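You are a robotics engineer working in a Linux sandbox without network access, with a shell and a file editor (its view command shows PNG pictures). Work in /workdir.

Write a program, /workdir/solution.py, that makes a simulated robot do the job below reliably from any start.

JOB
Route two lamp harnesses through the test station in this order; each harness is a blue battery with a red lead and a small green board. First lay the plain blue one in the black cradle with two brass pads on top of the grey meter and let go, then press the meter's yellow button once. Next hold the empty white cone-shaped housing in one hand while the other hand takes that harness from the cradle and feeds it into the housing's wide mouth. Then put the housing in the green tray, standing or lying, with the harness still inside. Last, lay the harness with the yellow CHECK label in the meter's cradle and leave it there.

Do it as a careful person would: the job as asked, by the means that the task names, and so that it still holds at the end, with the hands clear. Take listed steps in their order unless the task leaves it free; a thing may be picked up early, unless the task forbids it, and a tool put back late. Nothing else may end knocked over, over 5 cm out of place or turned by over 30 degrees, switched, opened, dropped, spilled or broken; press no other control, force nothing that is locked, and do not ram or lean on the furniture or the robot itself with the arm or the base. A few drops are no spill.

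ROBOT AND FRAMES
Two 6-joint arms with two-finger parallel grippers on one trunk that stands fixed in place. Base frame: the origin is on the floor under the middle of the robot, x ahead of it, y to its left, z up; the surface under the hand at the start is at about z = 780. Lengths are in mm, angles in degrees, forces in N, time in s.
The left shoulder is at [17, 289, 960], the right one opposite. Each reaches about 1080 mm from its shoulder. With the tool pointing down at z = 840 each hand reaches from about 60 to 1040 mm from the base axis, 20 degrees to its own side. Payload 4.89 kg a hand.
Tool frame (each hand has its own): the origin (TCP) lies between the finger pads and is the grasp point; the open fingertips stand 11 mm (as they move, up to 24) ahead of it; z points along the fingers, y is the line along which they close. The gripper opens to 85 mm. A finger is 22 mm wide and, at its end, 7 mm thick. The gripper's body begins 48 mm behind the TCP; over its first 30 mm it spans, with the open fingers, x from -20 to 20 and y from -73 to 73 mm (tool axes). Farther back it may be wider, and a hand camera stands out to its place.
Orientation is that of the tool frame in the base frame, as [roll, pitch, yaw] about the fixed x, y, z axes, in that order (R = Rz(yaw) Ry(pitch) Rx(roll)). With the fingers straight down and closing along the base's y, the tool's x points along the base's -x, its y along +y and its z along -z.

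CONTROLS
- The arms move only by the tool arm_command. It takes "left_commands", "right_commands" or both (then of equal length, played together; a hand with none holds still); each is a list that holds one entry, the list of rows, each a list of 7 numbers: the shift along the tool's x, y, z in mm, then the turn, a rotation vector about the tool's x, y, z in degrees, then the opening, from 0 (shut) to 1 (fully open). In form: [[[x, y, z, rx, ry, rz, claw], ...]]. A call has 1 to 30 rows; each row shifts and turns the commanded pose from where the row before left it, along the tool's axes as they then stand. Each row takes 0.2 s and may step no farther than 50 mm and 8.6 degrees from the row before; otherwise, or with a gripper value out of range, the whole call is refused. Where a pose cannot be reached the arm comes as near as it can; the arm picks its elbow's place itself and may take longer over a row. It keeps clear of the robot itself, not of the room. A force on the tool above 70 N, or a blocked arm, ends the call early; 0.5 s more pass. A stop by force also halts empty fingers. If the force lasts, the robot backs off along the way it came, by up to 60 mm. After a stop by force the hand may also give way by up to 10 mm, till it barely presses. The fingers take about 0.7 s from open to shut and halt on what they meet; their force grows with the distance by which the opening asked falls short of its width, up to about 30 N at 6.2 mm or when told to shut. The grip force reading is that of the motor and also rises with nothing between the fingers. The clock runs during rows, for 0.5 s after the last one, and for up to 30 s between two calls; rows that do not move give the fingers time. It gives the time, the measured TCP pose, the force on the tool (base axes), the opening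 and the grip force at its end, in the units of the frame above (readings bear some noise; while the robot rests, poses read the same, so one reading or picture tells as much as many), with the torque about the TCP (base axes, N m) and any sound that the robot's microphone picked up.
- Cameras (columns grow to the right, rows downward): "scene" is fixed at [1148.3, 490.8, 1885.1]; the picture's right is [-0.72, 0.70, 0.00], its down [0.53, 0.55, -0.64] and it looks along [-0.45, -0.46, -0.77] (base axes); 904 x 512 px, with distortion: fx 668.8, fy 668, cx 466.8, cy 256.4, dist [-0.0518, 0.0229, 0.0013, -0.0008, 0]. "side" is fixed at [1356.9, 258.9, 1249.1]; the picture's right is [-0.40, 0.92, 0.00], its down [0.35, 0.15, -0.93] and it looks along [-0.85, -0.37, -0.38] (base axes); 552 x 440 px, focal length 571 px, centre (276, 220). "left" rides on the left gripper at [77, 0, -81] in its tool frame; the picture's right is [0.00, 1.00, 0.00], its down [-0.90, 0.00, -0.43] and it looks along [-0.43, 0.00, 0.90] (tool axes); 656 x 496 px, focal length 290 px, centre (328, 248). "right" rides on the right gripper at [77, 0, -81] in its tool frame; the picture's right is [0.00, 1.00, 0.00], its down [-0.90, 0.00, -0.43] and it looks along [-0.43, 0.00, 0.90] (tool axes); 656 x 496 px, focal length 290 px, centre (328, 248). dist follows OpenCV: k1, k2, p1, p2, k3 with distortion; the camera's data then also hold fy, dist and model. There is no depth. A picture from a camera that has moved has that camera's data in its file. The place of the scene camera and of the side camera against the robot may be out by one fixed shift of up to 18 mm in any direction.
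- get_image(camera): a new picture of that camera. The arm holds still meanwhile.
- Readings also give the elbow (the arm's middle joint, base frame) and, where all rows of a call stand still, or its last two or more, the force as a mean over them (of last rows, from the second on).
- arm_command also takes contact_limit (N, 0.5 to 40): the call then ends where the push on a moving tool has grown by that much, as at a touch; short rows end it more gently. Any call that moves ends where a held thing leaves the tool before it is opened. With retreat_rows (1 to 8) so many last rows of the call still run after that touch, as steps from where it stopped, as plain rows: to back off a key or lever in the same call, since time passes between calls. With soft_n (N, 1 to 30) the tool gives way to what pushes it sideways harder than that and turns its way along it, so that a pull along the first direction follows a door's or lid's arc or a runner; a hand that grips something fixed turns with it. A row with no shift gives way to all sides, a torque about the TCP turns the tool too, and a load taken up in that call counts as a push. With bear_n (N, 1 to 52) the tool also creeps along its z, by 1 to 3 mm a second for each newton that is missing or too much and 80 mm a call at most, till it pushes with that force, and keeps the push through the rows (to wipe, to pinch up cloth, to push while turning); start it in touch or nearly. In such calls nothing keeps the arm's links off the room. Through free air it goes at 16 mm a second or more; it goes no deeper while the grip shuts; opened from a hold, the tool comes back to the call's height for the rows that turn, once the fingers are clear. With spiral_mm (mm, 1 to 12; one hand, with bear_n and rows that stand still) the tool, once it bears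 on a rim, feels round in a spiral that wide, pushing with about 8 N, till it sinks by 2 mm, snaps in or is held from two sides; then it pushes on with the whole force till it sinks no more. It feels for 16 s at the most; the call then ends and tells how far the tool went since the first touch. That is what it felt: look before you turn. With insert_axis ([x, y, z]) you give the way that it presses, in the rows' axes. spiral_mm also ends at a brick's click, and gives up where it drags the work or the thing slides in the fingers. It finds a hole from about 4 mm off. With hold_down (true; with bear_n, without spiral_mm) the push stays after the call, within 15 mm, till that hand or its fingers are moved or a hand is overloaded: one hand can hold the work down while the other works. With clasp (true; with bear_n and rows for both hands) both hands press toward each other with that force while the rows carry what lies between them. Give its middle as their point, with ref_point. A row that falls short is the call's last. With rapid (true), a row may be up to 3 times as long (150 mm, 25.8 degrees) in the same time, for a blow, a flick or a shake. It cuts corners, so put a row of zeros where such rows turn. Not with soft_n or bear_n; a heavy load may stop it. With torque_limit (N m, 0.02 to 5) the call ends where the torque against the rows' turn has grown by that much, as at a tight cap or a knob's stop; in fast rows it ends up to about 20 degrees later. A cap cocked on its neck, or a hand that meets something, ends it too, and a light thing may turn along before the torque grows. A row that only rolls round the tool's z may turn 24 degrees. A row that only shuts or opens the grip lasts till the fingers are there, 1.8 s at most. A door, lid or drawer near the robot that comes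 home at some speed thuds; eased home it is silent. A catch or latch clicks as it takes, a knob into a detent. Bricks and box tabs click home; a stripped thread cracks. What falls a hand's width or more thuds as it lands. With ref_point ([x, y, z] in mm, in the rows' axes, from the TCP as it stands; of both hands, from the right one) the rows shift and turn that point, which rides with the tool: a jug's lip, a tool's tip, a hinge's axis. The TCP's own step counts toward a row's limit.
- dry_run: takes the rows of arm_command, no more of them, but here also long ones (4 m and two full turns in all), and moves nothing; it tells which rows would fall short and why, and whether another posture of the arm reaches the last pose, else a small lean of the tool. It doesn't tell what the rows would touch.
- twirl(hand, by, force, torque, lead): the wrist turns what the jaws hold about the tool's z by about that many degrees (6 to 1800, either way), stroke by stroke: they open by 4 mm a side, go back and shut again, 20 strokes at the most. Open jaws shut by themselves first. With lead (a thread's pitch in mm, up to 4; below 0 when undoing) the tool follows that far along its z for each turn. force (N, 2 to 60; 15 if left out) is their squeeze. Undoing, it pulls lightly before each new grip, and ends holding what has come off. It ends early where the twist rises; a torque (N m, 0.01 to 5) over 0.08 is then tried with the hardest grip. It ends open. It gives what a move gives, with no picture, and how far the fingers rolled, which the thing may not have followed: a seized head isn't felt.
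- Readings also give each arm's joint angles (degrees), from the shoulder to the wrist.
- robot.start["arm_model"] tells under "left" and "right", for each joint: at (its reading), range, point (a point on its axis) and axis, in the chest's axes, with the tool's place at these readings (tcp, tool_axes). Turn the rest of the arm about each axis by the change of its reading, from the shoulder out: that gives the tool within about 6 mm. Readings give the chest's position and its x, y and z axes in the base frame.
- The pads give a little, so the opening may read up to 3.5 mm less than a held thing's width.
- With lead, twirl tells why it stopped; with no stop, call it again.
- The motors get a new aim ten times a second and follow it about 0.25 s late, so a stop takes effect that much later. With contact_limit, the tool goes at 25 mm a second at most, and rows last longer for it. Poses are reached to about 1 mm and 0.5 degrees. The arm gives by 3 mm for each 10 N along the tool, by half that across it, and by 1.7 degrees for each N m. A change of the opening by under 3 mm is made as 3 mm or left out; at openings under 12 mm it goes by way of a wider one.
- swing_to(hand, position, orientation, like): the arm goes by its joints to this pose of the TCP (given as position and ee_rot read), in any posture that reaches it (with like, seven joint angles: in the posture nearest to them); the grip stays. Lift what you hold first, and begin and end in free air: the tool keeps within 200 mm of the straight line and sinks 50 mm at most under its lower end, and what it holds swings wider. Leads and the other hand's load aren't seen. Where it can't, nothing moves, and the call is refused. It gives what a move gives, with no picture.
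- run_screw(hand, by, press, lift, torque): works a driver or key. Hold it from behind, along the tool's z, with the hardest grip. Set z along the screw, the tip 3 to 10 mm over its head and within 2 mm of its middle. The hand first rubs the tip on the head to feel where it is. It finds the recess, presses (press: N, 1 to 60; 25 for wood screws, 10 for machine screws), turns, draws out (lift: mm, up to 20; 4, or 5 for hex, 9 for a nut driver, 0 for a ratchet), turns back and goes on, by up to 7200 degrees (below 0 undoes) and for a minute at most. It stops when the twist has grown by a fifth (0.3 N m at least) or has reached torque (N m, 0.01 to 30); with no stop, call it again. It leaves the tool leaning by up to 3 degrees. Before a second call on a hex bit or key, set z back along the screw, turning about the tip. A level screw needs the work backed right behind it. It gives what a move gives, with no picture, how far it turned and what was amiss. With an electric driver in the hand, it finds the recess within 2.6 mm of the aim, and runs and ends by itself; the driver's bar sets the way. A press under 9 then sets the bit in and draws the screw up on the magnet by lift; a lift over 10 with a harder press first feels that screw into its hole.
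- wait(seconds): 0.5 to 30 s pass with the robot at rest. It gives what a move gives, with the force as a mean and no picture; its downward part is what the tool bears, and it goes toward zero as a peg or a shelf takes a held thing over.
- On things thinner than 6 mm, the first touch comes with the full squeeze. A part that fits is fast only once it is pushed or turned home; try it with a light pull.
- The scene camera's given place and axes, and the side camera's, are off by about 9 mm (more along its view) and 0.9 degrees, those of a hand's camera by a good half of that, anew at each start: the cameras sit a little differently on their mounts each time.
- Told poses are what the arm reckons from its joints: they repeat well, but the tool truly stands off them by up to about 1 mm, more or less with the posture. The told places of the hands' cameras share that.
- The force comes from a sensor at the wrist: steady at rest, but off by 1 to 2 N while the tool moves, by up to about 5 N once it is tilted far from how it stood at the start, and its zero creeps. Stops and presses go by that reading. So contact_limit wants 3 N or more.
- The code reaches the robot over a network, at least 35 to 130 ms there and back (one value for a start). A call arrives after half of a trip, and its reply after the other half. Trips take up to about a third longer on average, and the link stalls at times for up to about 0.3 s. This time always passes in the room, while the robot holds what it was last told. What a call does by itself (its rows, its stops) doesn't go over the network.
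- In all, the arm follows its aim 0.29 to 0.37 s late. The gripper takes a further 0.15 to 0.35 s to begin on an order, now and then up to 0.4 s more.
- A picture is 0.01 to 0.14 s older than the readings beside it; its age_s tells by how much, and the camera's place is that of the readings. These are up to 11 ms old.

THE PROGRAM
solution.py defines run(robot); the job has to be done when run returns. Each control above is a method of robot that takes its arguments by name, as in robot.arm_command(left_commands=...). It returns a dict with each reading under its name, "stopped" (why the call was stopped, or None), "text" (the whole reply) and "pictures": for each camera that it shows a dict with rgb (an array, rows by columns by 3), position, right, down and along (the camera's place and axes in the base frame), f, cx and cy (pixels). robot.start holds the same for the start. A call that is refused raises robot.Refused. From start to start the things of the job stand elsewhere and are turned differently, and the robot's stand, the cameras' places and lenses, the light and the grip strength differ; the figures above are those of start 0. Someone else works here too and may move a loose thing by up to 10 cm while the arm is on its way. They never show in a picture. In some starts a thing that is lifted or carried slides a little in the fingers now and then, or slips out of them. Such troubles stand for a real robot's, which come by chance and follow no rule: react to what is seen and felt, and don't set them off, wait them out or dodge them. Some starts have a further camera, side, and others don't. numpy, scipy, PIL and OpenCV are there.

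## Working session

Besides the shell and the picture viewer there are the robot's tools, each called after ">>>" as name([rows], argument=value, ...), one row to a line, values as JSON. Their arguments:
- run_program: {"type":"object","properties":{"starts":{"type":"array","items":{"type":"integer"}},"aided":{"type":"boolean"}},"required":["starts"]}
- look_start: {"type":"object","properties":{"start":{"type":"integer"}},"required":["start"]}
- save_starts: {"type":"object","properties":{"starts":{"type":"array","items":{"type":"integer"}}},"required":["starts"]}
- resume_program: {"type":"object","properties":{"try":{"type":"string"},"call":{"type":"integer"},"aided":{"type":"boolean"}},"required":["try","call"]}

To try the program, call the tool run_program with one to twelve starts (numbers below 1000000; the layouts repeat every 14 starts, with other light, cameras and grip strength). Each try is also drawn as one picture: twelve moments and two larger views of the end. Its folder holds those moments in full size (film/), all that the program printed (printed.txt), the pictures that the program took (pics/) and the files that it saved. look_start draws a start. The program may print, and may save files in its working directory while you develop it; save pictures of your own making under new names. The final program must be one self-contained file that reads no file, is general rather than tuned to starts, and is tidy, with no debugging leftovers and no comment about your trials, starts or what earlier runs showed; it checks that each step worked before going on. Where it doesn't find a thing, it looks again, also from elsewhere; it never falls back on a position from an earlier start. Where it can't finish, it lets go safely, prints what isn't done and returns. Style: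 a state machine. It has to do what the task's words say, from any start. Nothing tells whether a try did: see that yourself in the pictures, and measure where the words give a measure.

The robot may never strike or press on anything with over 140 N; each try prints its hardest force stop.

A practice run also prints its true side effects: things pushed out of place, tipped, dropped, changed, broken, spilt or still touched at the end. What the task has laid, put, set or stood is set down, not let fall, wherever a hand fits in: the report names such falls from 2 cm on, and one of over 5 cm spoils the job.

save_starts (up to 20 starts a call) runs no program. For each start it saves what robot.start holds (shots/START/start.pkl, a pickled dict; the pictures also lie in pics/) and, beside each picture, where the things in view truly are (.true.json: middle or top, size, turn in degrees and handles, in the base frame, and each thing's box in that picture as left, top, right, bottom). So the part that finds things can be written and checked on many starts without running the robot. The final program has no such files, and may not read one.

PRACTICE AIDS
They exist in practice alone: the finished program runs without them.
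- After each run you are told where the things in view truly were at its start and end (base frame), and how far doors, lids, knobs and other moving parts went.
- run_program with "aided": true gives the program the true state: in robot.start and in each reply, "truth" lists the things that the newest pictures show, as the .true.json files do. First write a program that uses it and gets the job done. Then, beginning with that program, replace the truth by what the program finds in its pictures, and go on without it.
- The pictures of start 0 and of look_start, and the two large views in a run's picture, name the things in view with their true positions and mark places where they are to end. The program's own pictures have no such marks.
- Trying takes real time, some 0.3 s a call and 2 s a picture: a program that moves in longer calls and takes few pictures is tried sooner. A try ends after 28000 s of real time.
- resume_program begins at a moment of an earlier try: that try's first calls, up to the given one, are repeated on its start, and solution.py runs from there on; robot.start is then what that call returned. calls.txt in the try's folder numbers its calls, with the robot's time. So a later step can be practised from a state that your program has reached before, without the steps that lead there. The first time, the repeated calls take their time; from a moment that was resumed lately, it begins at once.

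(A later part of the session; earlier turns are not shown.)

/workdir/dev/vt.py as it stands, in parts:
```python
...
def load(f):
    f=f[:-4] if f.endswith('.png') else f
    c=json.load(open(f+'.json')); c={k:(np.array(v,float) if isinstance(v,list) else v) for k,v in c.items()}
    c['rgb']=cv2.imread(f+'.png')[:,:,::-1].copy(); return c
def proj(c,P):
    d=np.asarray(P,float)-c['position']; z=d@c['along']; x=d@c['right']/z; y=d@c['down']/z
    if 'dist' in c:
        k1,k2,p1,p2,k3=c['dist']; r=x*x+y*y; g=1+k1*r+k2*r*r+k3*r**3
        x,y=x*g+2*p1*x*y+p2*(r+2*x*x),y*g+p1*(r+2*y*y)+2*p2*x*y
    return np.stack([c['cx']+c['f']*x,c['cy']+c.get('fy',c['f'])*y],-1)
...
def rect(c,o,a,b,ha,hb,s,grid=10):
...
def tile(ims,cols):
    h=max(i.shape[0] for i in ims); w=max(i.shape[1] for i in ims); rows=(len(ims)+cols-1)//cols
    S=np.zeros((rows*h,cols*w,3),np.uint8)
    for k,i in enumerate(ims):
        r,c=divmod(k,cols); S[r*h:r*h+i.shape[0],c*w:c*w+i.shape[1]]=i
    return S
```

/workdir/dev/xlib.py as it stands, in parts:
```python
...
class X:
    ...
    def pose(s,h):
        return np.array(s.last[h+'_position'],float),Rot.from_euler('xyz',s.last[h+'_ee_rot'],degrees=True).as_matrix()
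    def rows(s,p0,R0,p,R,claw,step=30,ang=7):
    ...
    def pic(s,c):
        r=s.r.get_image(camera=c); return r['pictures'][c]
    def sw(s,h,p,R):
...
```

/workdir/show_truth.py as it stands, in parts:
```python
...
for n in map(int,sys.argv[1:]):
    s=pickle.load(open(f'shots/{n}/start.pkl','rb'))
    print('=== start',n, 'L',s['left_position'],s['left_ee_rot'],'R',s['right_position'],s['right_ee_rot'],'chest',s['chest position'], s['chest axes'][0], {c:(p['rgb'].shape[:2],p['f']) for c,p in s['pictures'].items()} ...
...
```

```bash
cd /workdir; cat >> dev/vt.py <<'E'
import glob
def truth(n):
    T={}
    for f in sorted(glob.glob(f'shots/{n}/pics/*.true.json')):
        for t in json.load(open(f))['things']:
            T.setdefault(t['name'],t)
    g=lambda k:np.array(T[k].get('centre',T[k].get('top')),float)
    return dict(plain=g('battery'),check=g('suspect battery'),housing=g('empty housing'),tray=g('green pass tray'),cradle=g('meter cradle'),button=g('yellow test button'),tray_yaw=T['green pass tray']['yaw'])
E
python3 - <<'E'
import sys; sys.path.insert(0,'dev')
from vt import *
for n in range(14):
    print(n,[ (tuple(truth(m)['housing'][:2].astype(int).tolist()),int(truth(m)['cradle'][0]),int(truth(m)['cradle'][1])) for m in range(n,54,14)], [len(glob.glob(f'shots/{m}/pics/*side.png')) for m in range(n,54,14)])
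ims=[]
for n in range(14,54):
    c=load(f'shots/{n}/pics/000_scene'); T=truth(n)
    ims.append(rect(c,[T['cradle'][0]-270,T['cradle'][1]+60,810],[0,1,0],[1,0,0],400,370,0.29,0))
cv2.imwrite('v/a.png',tile(ims,8))
E
```

```text
0 [((633, -223), 955, -70), ((633, -223), 955, -70), ((633, -223), 955, -70), ((633, -223), 955, -70)] [1, 1, 1, 1]
1 [((685, 31), 1005, -20), ((685, 31), 1005, -20), ((685, 31), 1005, -20), ((685, 31), 1005, -20)] [1, 1, 1, 1]
2 [((811, -79), 1005, -20), ((811, -79), 1005, -20), ((811, -79), 1005, -20), ((811, -79), 1005, -20)] [1, 1, 1, 1]
3 [((573, 48), 955, -70), ((573, 48), 955, -70), ((573, 48), 955, -70), ((573, 48), 955, -70)] [1, 1, 1, 1]
4 [((761, -229), 1005, 30), ((761, -229), 1005, 30), ((761, -229), 1005, 30), ((761, -229), 1005, 30)] [1, 1, 1, 1]
5 [((717, 65), 905, 30), ((717, 65), 905, 30), ((717, 65), 905, 30), ((717, 65), 905, 30)] [1, 1, 1, 1]
6 [((868, 182), 955, 30), ((868, 182), 955, 30), ((868, 182), 955, 30), ((868, 182), 955, 30)] [1, 1, 1, 1]
7 [((661, -186), 905, -20), ((661, -186), 905, -20), ((661, -186), 905, -20), ((661, -186), 905, -20)] [1, 1, 1, 1]
8 [((969, -158), 1005, -20), ((969, -158), 1005, -20), ((969, -158), 1005, -20), ((969, -158), 1005, -20)] [1, 1, 1, 1]
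9 [((718, -59), 955, 30), ((718, -59), 955, 30), ((718, -59), 955, 30), ((718, -59), 955, 30)] [1, 1, 1, 1]
10 [((770, -189), 905, -70), ((770, -189), 905, -70), ((770, -189), 905, -70), ((770, -189), 905, -70)] [1, 1, 1, 1]
11 [((807, 118), 955, -20), ((807, 118), 955, -20), ((807, 118), 955, -20), ((807, 118), 955, -20)] [1, 1, 1, 1]
12 [((773, -18), 1005, -20), ((773, -18), 1005, -20), ((773, -18), 1005, -20)] [1, 1, 1]
13 [((536, 42), 1005, -20), ((536, 42), 1005, -20), ((536, 42), 1005, -20)] [1, 1, 1]
```

View /workdir/v/a.png

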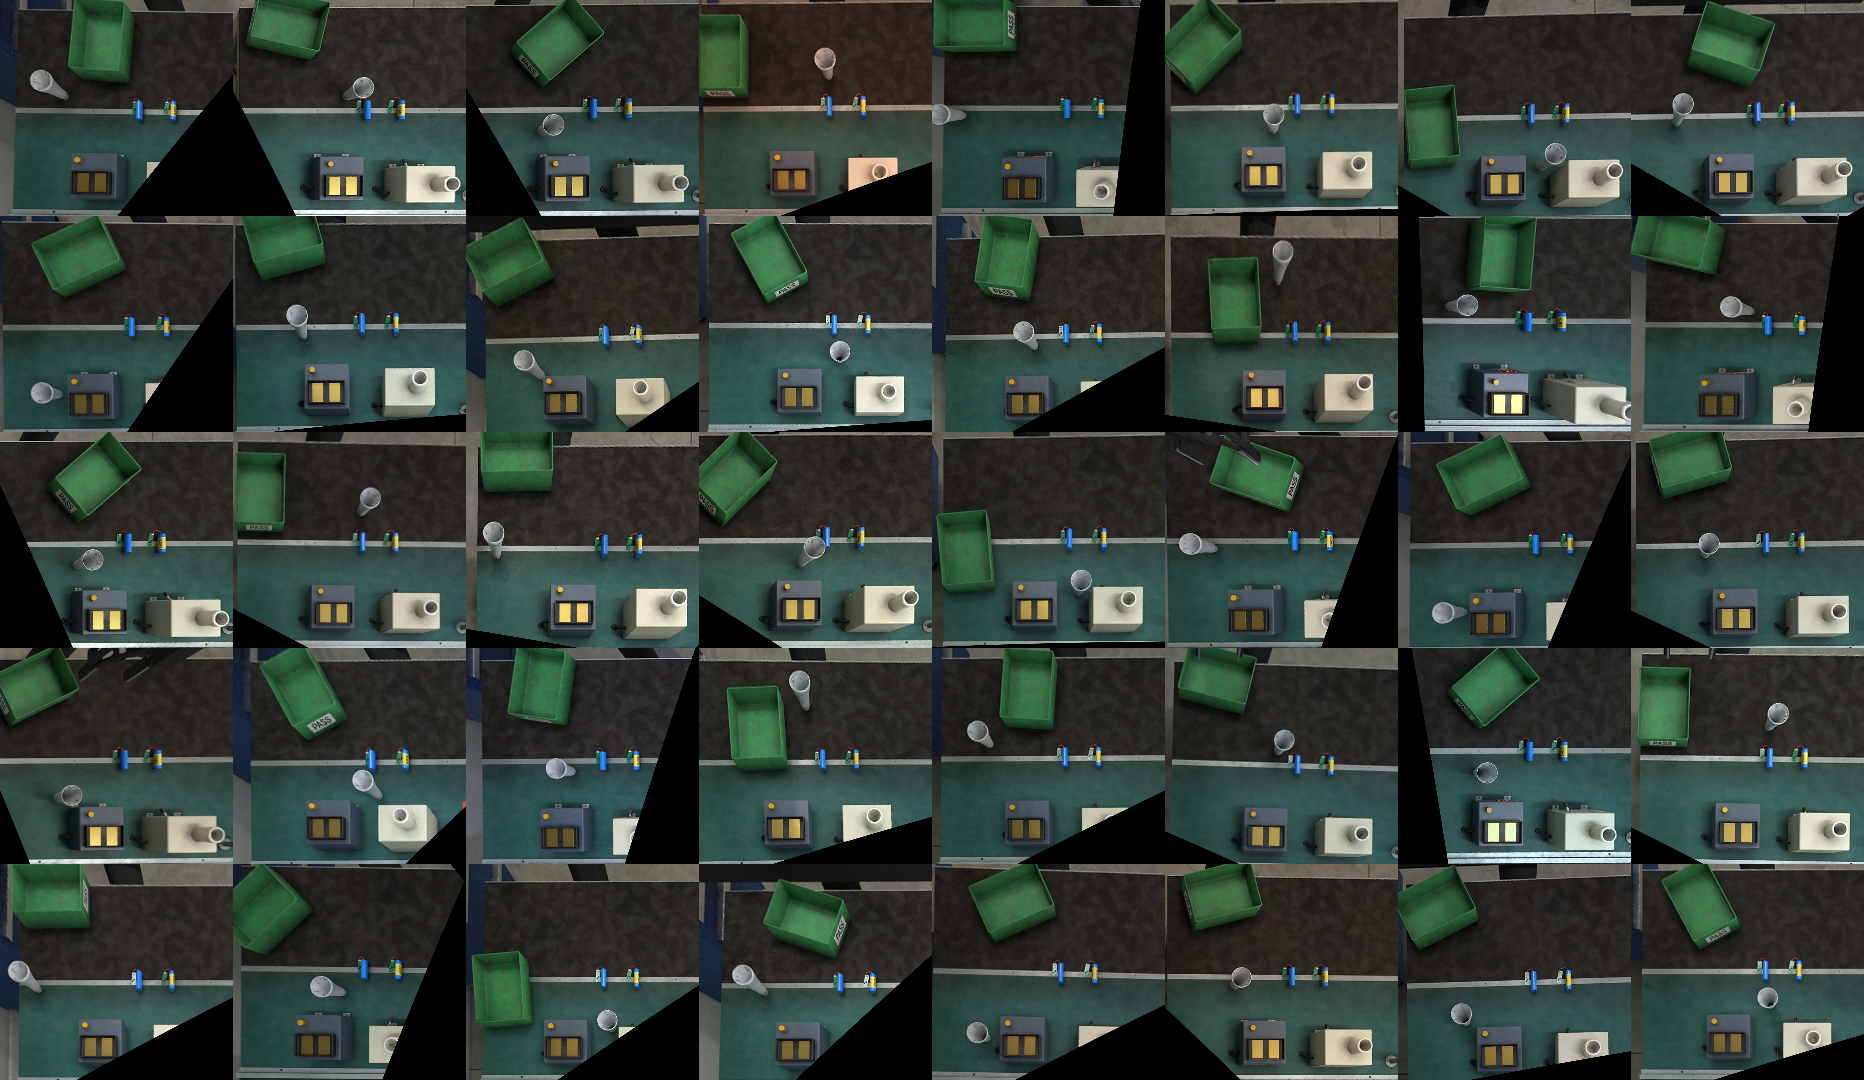

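```bash
cd /workdir; cat > dev/t.py <<'E'
import sys; sys.path.insert(0,'dev')
from vt import *
def gains(rgb):
    a=cv2.resize(rgb,None,fx=.125,fy=.125,interpolation=cv2.INTER_AREA).reshape(-1,3).astype(float)
    a=a[(a.min(1)>15)&(a.max(1)<245)]
    l=np.log(a); c=l-l.mean(1,keepdims=True); m=np.zeros(3)
    for r in (.25,.2,.15,.12,.1,.08,.08,.08):
        w=np.linalg.norm(c-m,axis=1)<r
        if w.any(): m=np.median(c[w],0)
    return np.exp(-m)
P={k:[] for k in 'batt label tray bench mat pad button house tester meter rail board'.split()}
G=[]
for n in range(54):
    T=truth(n)
    for cam in('scene','left','right'):
        c=load(f'shots/{n}/pics/000_{cam}'); g=gains(c['rgb']); G.append((np.abs(np.log(g)).max(),n,cam,g))
        im=cv2.GaussianBlur(c['rgb'].astype(np.float32),(0,0),.8)*g
        B={t['name']:t.get('box') for t in json.load(open(f'shots/{n}/pics/000_{cam}.true.json'))['things']}
        if not B.get('battery'): continue
        b=B['battery']; off=np.array([b[0]+b[2],b[1]+b[3]])/2-proj(c,T['plain'])
        if np.abs(off).max()>25 or b[2]>=im.shape[1]-2: continue
        for k,p in dict(batt=T['plain'],label=T['check'],tray=T['tray']+[0,0,10],bench=T['check']+[90,60,-9],mat=T['check']+[-120,40,-9],pad=T['cradle']+[0,28,0],button=T['button']+[0,0,3],house=T['housing']+[0,0,10],tester=T['cradle']+[-40,250,15],meter=T['cradle']+[-70,30,-4],rail=T['check']+[-5,80,-9],board=T['plain']+[-20,-23,-7]).items():
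            u,v=(proj(c,p)+off).astype(int)
            if 0<=u<im.shape[1] and 0<=v<im.shape[0] and (cam=='scene' or v<290 or (250<u<410 and v<450)): P[k].append(im[v,u])
np.set_printoptions(precision=2)
for g in sorted(G,key=lambda t:-t[0])[:8]: print(g[1:])
for k,v in P.items():
    v=np.array(v); l=np.log(v+4)
    print(f'{k:7s}',len(v),'G',np.percentile(v[:,1],[3,50,97]).round(),'R/G',np.percentile(l[:,0]-l[:,1],[3,15,50,85,97]),'B/G',np.percentile(l[:,2]-l[:,1],[3,15,50,85,97]))
E
python3 dev/t.py
```

```text
(17, 'scene', array([0.84, 1.01, 1.18]))
(51, 'scene', array([0.89, 0.98, 1.15]))
(13, 'scene', array([0.91, 0.97, 1.14]))
(30, 'left', array([0.9 , 0.98, 1.13]))
(26, 'left', array([0.9 , 0.98, 1.13]))
(48, 'left', array([0.9 , 0.98, 1.13]))
(34, 'left', array([0.9 , 0.98, 1.12]))
(21, 'left', array([0.89, 1.  , 1.12]))
batt    146 G [ 83. 140. 229.] R/G [-1.45 -1.31 -0.65 -0.36 -0.27] B/G [0.16 0.27 0.56 0.71 0.74]
label   142 G [ 88. 195. 251.] R/G [-0.07 -0.03  0.03  0.07  0.08] B/G [-0.79 -0.76 -0.69 -0.56 -0.45]
tray    133 G [ 99. 124. 153.] R/G [-0.78 -0.73 -0.66 -0.59 -0.52] B/G [-0.47 -0.44 -0.4  -0.36 -0.33]
bench   106 G [ 73.  90. 114.] R/G [-0.47 -0.44 -0.41 -0.39 -0.34] B/G [-0.01  0.01  0.04  0.05  0.06]
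mat     132 G [31. 41. 49.] R/G [-0.02 -0.01  0.01  0.06  0.08] B/G [-0.04 -0.02  0.01  0.03  0.04]
pad     57 G [ 75. 132. 224.] R/G [0.04 0.1  0.15 0.17 0.18] B/G [-0.7  -0.67 -0.58 -0.53 -0.42]
button  72 G [125. 153. 185.] R/G [0.15 0.17 0.2  0.24 0.25] B/G [-1.55 -1.35 -0.94 -0.73 -0.55]
house   110 G [ 48.  82. 181.] R/G [-0.09 -0.08 -0.05 -0.02 -0.01] B/G [0.05 0.07 0.09 0.11 0.12]
tester  96 G [167. 217. 251.] R/G [-0.07 -0.05 -0.04  0.02  0.04] B/G [-0.07 -0.04 -0.01  0.01  0.04]
meter   57 G [ 75.  95. 119.] R/G [-0.18 -0.15 -0.13 -0.1  -0.09] B/G [0.15 0.16 0.18 0.2  0.22]
rail    124 G [116. 171. 229.] R/G [-0.1  -0.09 -0.06 -0.02 -0.  ] B/G [0.01 0.03 0.07 0.08 0.09]
board   152 G [ 89. 129. 223.] R/G [-1.68 -1.52 -0.86 -0.19 -0.07] B/G [-0.43 -0.41 -0.32 -0.01  0.05]
```

```bash
cd /workdir; mkdir -p src; cat > dev/cal.py <<'E'
import sys; sys.path.insert(0,'dev')
from vt import *
from scipy.spatial.transform import Rotation as Rot
from scipy.optimize import minimize
import pickle,time
def sample(img,uv):
    uv=(uv-0.5).astype(np.float32); sh=uv.shape[:-1]
    from scipy.ndimage import map_coordinates
    return map_coordinates(img,[uv[...,1].ravel(),uv[...,0].ravel()],order=1,mode='nearest').reshape(sh)
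def edges(M):
    h,t=42.55,11+M[0]; L=37.5+M[1]; a=h+1.6+M[2]; b=h+6.6+M[3]; xr=7.5+M[4]
    E=[]
    for s in(1,-1):
        for p,q,n,d,pol in [((11,a,t-L+1),(11,a,t-3),12,(0,1,0),1),((11,b,t-L+1),(11,b,t-12),10,(0,-1,0),1),((xr,a+1,t-L),(xr,b-1,t-L),6,(1,0,0),1),
                            ((8,h,t),(-8,h,t),6,(0,0,-1),0),((-11,h,t-4),(-11,h,t-L+3),8,(1,0,0),0),((10.3+M[5],h+1,t-.8),(10.3+M[5],b-1,t-.8),6,(-1,0,-1),0)]:
            for P in np.linspace(p,q,n): E.append([*(P*[1,s,1]),*(np.subtract(q,p)*[1,s,1]/np.linalg.norm(np.subtract(q,p))),*(np.array(d)*[1,s,1]),pol])
    return np.array(E)
def prep(c,p,R):
    A=np.array([c['right'],c['down'],c['along']])@R; o=R.T@(c['position']-p)
    L=np.log(c['rgb'].astype(np.float32).mean(2)+10)
    return A,o,{s:cv2.GaussianBlur(L,(0,0),s) for s in(2.,1.)},c
def pr(pp,x,P):
    A,o,_,c=pp; d=(P-o-x[:3])@A.T@Rot.from_rotvec(np.radians(x[3:6])).as_matrix()
    return d[:,:2]/d[:,2:]*c['f']+[c['cx'],c['cy']]
def score(pp,x,E,s):
    u=pr(pp,x,E[:,:3]); t=pr(pp,x,E[:,:3]+E[:,3:6]*.5)-u; n=np.c_[t[:,1],-t[:,0]]; n/=np.linalg.norm(n,axis=1,keepdims=True)
    n*=np.sign(((pr(pp,x,E[:,:3]+E[:,6:9]*.5)-u)*n).sum(1))[:,None]
    v=sample(pp[2][s],np.stack([u+n*s,u-n*s])); d=v[0]-v[1]
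    d=np.where(E[:,9]>0,d,np.abs(d))
    return np.mean(d/(np.abs(d)+.4))
def cal(pp,E):
    g=np.arange(-9,9.1,1.5); best=max(((score(pp,np.array([a,b,c,0,0,0]),E,2.),a,b,c) for a in g for b in g for c in g))
    x=np.array([*best[1:],0,0,0.])
    for s in(2.,1.):
        r=minimize(lambda x:-score(pp,x,E,s)+.002*(x[3:]@x[3:]),x,method='Powell',options=dict(xtol=.02,ftol=1e-4),bounds=None) if 0 else minimize(lambda x:-score(pp,x,E,s)+.002*(x[3:]@x[3:]),x,method='Nelder-Mead',options=dict(initial_simplex=x+np.vstack([np.zeros(6),np.eye(6)*.5]),xatol=.02,fatol=1e-4))
        x=r.x
    return x,-r.fun
if __name__=='__main__':
    PP=[]
    for n in range(0,12):
        s=pickle.load(open(f'shots/{n}/start.pkl','rb'))
        for h in('left','right'):
            PP.append(prep(s['pictures'][h],np.array(s[h+'_position']),Rot.from_euler('xyz',s[h+'_ee_rot'],degrees=True).as_matrix()))
    M=np.zeros(6); np.set_printoptions(precision=2)
    for it in range(3):
        E=edges(M); X=[cal(pp,E) for pp in PP]
        print('mean',np.mean([x[0] for x in X],0),'sd',np.std([x[0] for x in X],0),np.sort([x[1] for x in X])[[0,1,2,12,-1]])
        f=lambda m:-sum(score(pp,x[0],edges(np.r_[0,m]),1.) for pp,x in zip(PP,X))
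        M[1:]=minimize(f,M[1:],method='Nelder-Mead',options=dict(initial_simplex=M[1:]+np.vstack([np.zeros(5),np.eye(5)*.4]),xatol=.03,fatol=1e-3)).x; print(M)
    ims=[]
    for k in(0,18,17,5):
        pp=PP[k]; im=cv2.resize(((pp[3]['rgb'][:,:,::-1]/255.)**.55*255).astype(np.uint8),None,fx=3,fy=3,interpolation=cv2.INTER_CUBIC)
        for u in pr(pp,X[k][0],E[:,:3]): cv2.circle(im,tuple((u*3).astype(int)),1,(0,0,255),-1)
        ims.append(np.hstack([im[840:1350,390:750],im[840:1350,1230:1590]]))
    cv2.imwrite('v/a.png',tile(ims,2))
E
time python3 dev/cal.py
```

```text
mean [-0.22 -0.24 -0.23  0.95 -0.01  0.04] sd [4.47 2.97 4.72 0.28 0.31 0.3 ] [0.48 0.48 0.49 0.51 0.55]
[ 0.   -1.   -0.01  0.11 -1.24 -0.52]
mean [ 0.27 -0.11  0.24  0.54 -0.06  0.08] sd [4.62 2.97 4.76 0.39 0.24 0.31] [0.49 0.5  0.51 0.53 0.56]
[ 0.   -0.95 -0.03  0.11 -1.17 -0.64]
mean [ 0.46 -0.12  0.42  0.38 -0.06  0.08] sd [4.57 2.97 4.81 0.33 0.3  0.33] [0.5  0.5  0.51 0.53 0.56]
[ 0.   -0.91 -0.03  0.11 -1.12 -0.73]
real	0m29.420s
user	0m29.097s
sys	0m0.195s
```

View /workdir/v/a.png

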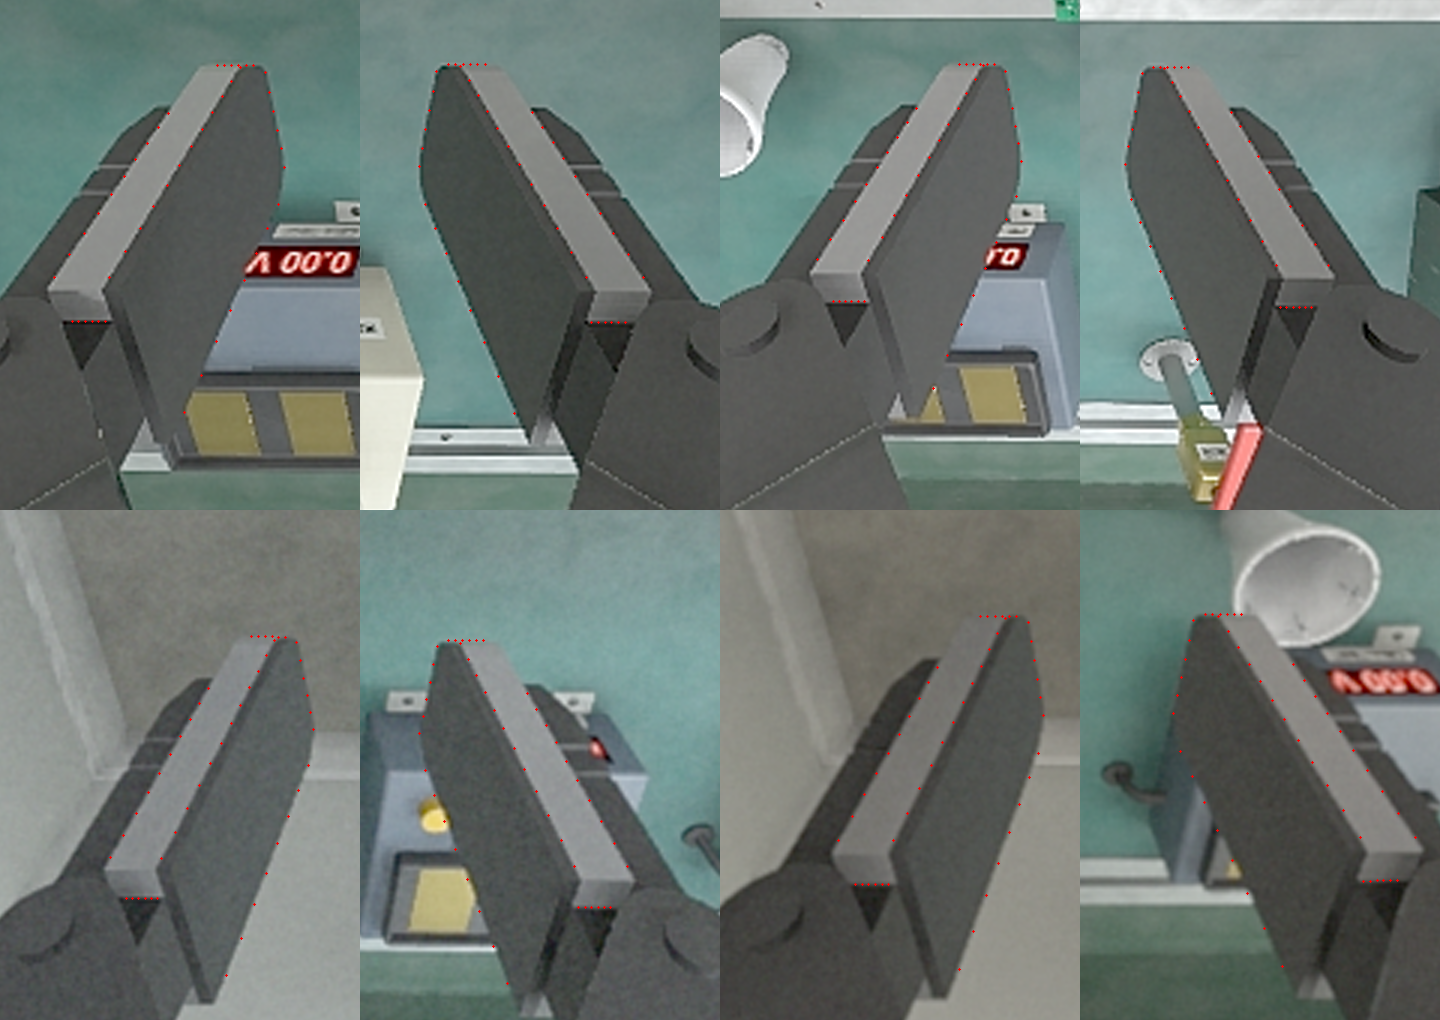

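```bash
cd /workdir; cat > dev/t.py <<'E'
import sys; sys.path.insert(0,'dev')
from cal import *
PP=[]
for n in range(0,54):
    s=pickle.load(open(f'shots/{n}/start.pkl','rb'))
    for h in('left','right'):
        PP.append(prep(s['pictures'][h],np.array(s[h+'_position']),Rot.from_euler('xyz',s[h+'_ee_rot'],degrees=True).as_matrix()))
M=np.array([0,-.9,-.03,.11,-1.1,-.8]); np.set_printoptions(precision=2)
E=edges(M); X=np.array([cal(pp,E)[0] for pp in PP]); print(X.mean(0),X.std(0),np.abs(X).max(0))
# joint refit with the mean mounting error held at zero
for it in range(3):
    X0=X-X.mean(0)*[0,0,0,1,1,1]
    for k,pp in enumerate(PP[:40]):
        X0[k,:3]=minimize(lambda x:-score(pp,np.r_[x,X0[k,3:]],E,1.),X0[k,:3],method='Nelder-Mead',options=dict(initial_simplex=X0[k,:3]+np.vstack([np.zeros(3),np.eye(3)*.4]),xatol=.02,fatol=1e-4)).x
    f=lambda m:-sum(score(pp,x,edges(m),1.) for pp,x in zip(PP[:40],X0))
    M=minimize(f,M,method='Nelder-Mead',options=dict(initial_simplex=M+np.vstack([np.zeros(6),np.eye(6)*.3]),xatol=.03,fatol=1e-3)).x; E=edges(M)
    X=np.array([cal(pp,E)[0] for pp in PP]); print(M,X.mean(0),X.std(0))
c=load('runs/003_start0/pics/036_left'); c2=load('runs/004_start0/pics/014_left'); c3=load('shots/11/pics/000_left')
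cv2.imwrite('v/a.png',tile([rect(c2,[930,200,850],[0,1,0],[1,0,0],130,110,2),rect(c3,[930,250,850],[0,1,0],[1,0,0],130,110,2),rect(load('shots/25/pics/000_scene'),[930,250,850],[0,1,0],[1,0,0],130,110,2)],3))
E
time python3 dev/t.py
```

```text
[-0.26 -0.09  0.55  0.37 -0.07  0.01] [4.17 3.19 5.55 0.37 0.25 0.29] [10.97 10.74 12.82  1.14  0.85  0.91]
[-0.05 -0.83 -0.06  0.12 -0.92 -0.92] [-0.08 -0.13  0.73  0.21 -0.05 -0.  ] [4.17 3.2  5.53 0.38 0.25 0.28]
[-0.06 -0.83 -0.06  0.12 -0.9  -0.98] [-0.01 -0.05  0.8   0.15 -0.08  0.01] [4.17 3.22 5.52 0.39 0.25 0.28]
[-0.05 -0.84 -0.06  0.12 -0.9  -1.01] [ 0.01 -0.12  0.82  0.13 -0.05  0.  ] [4.18 3.14 5.54 0.39 0.27 0.29]
real	2m11.199s
user	2m10.271s
sys	0m0.479s
```

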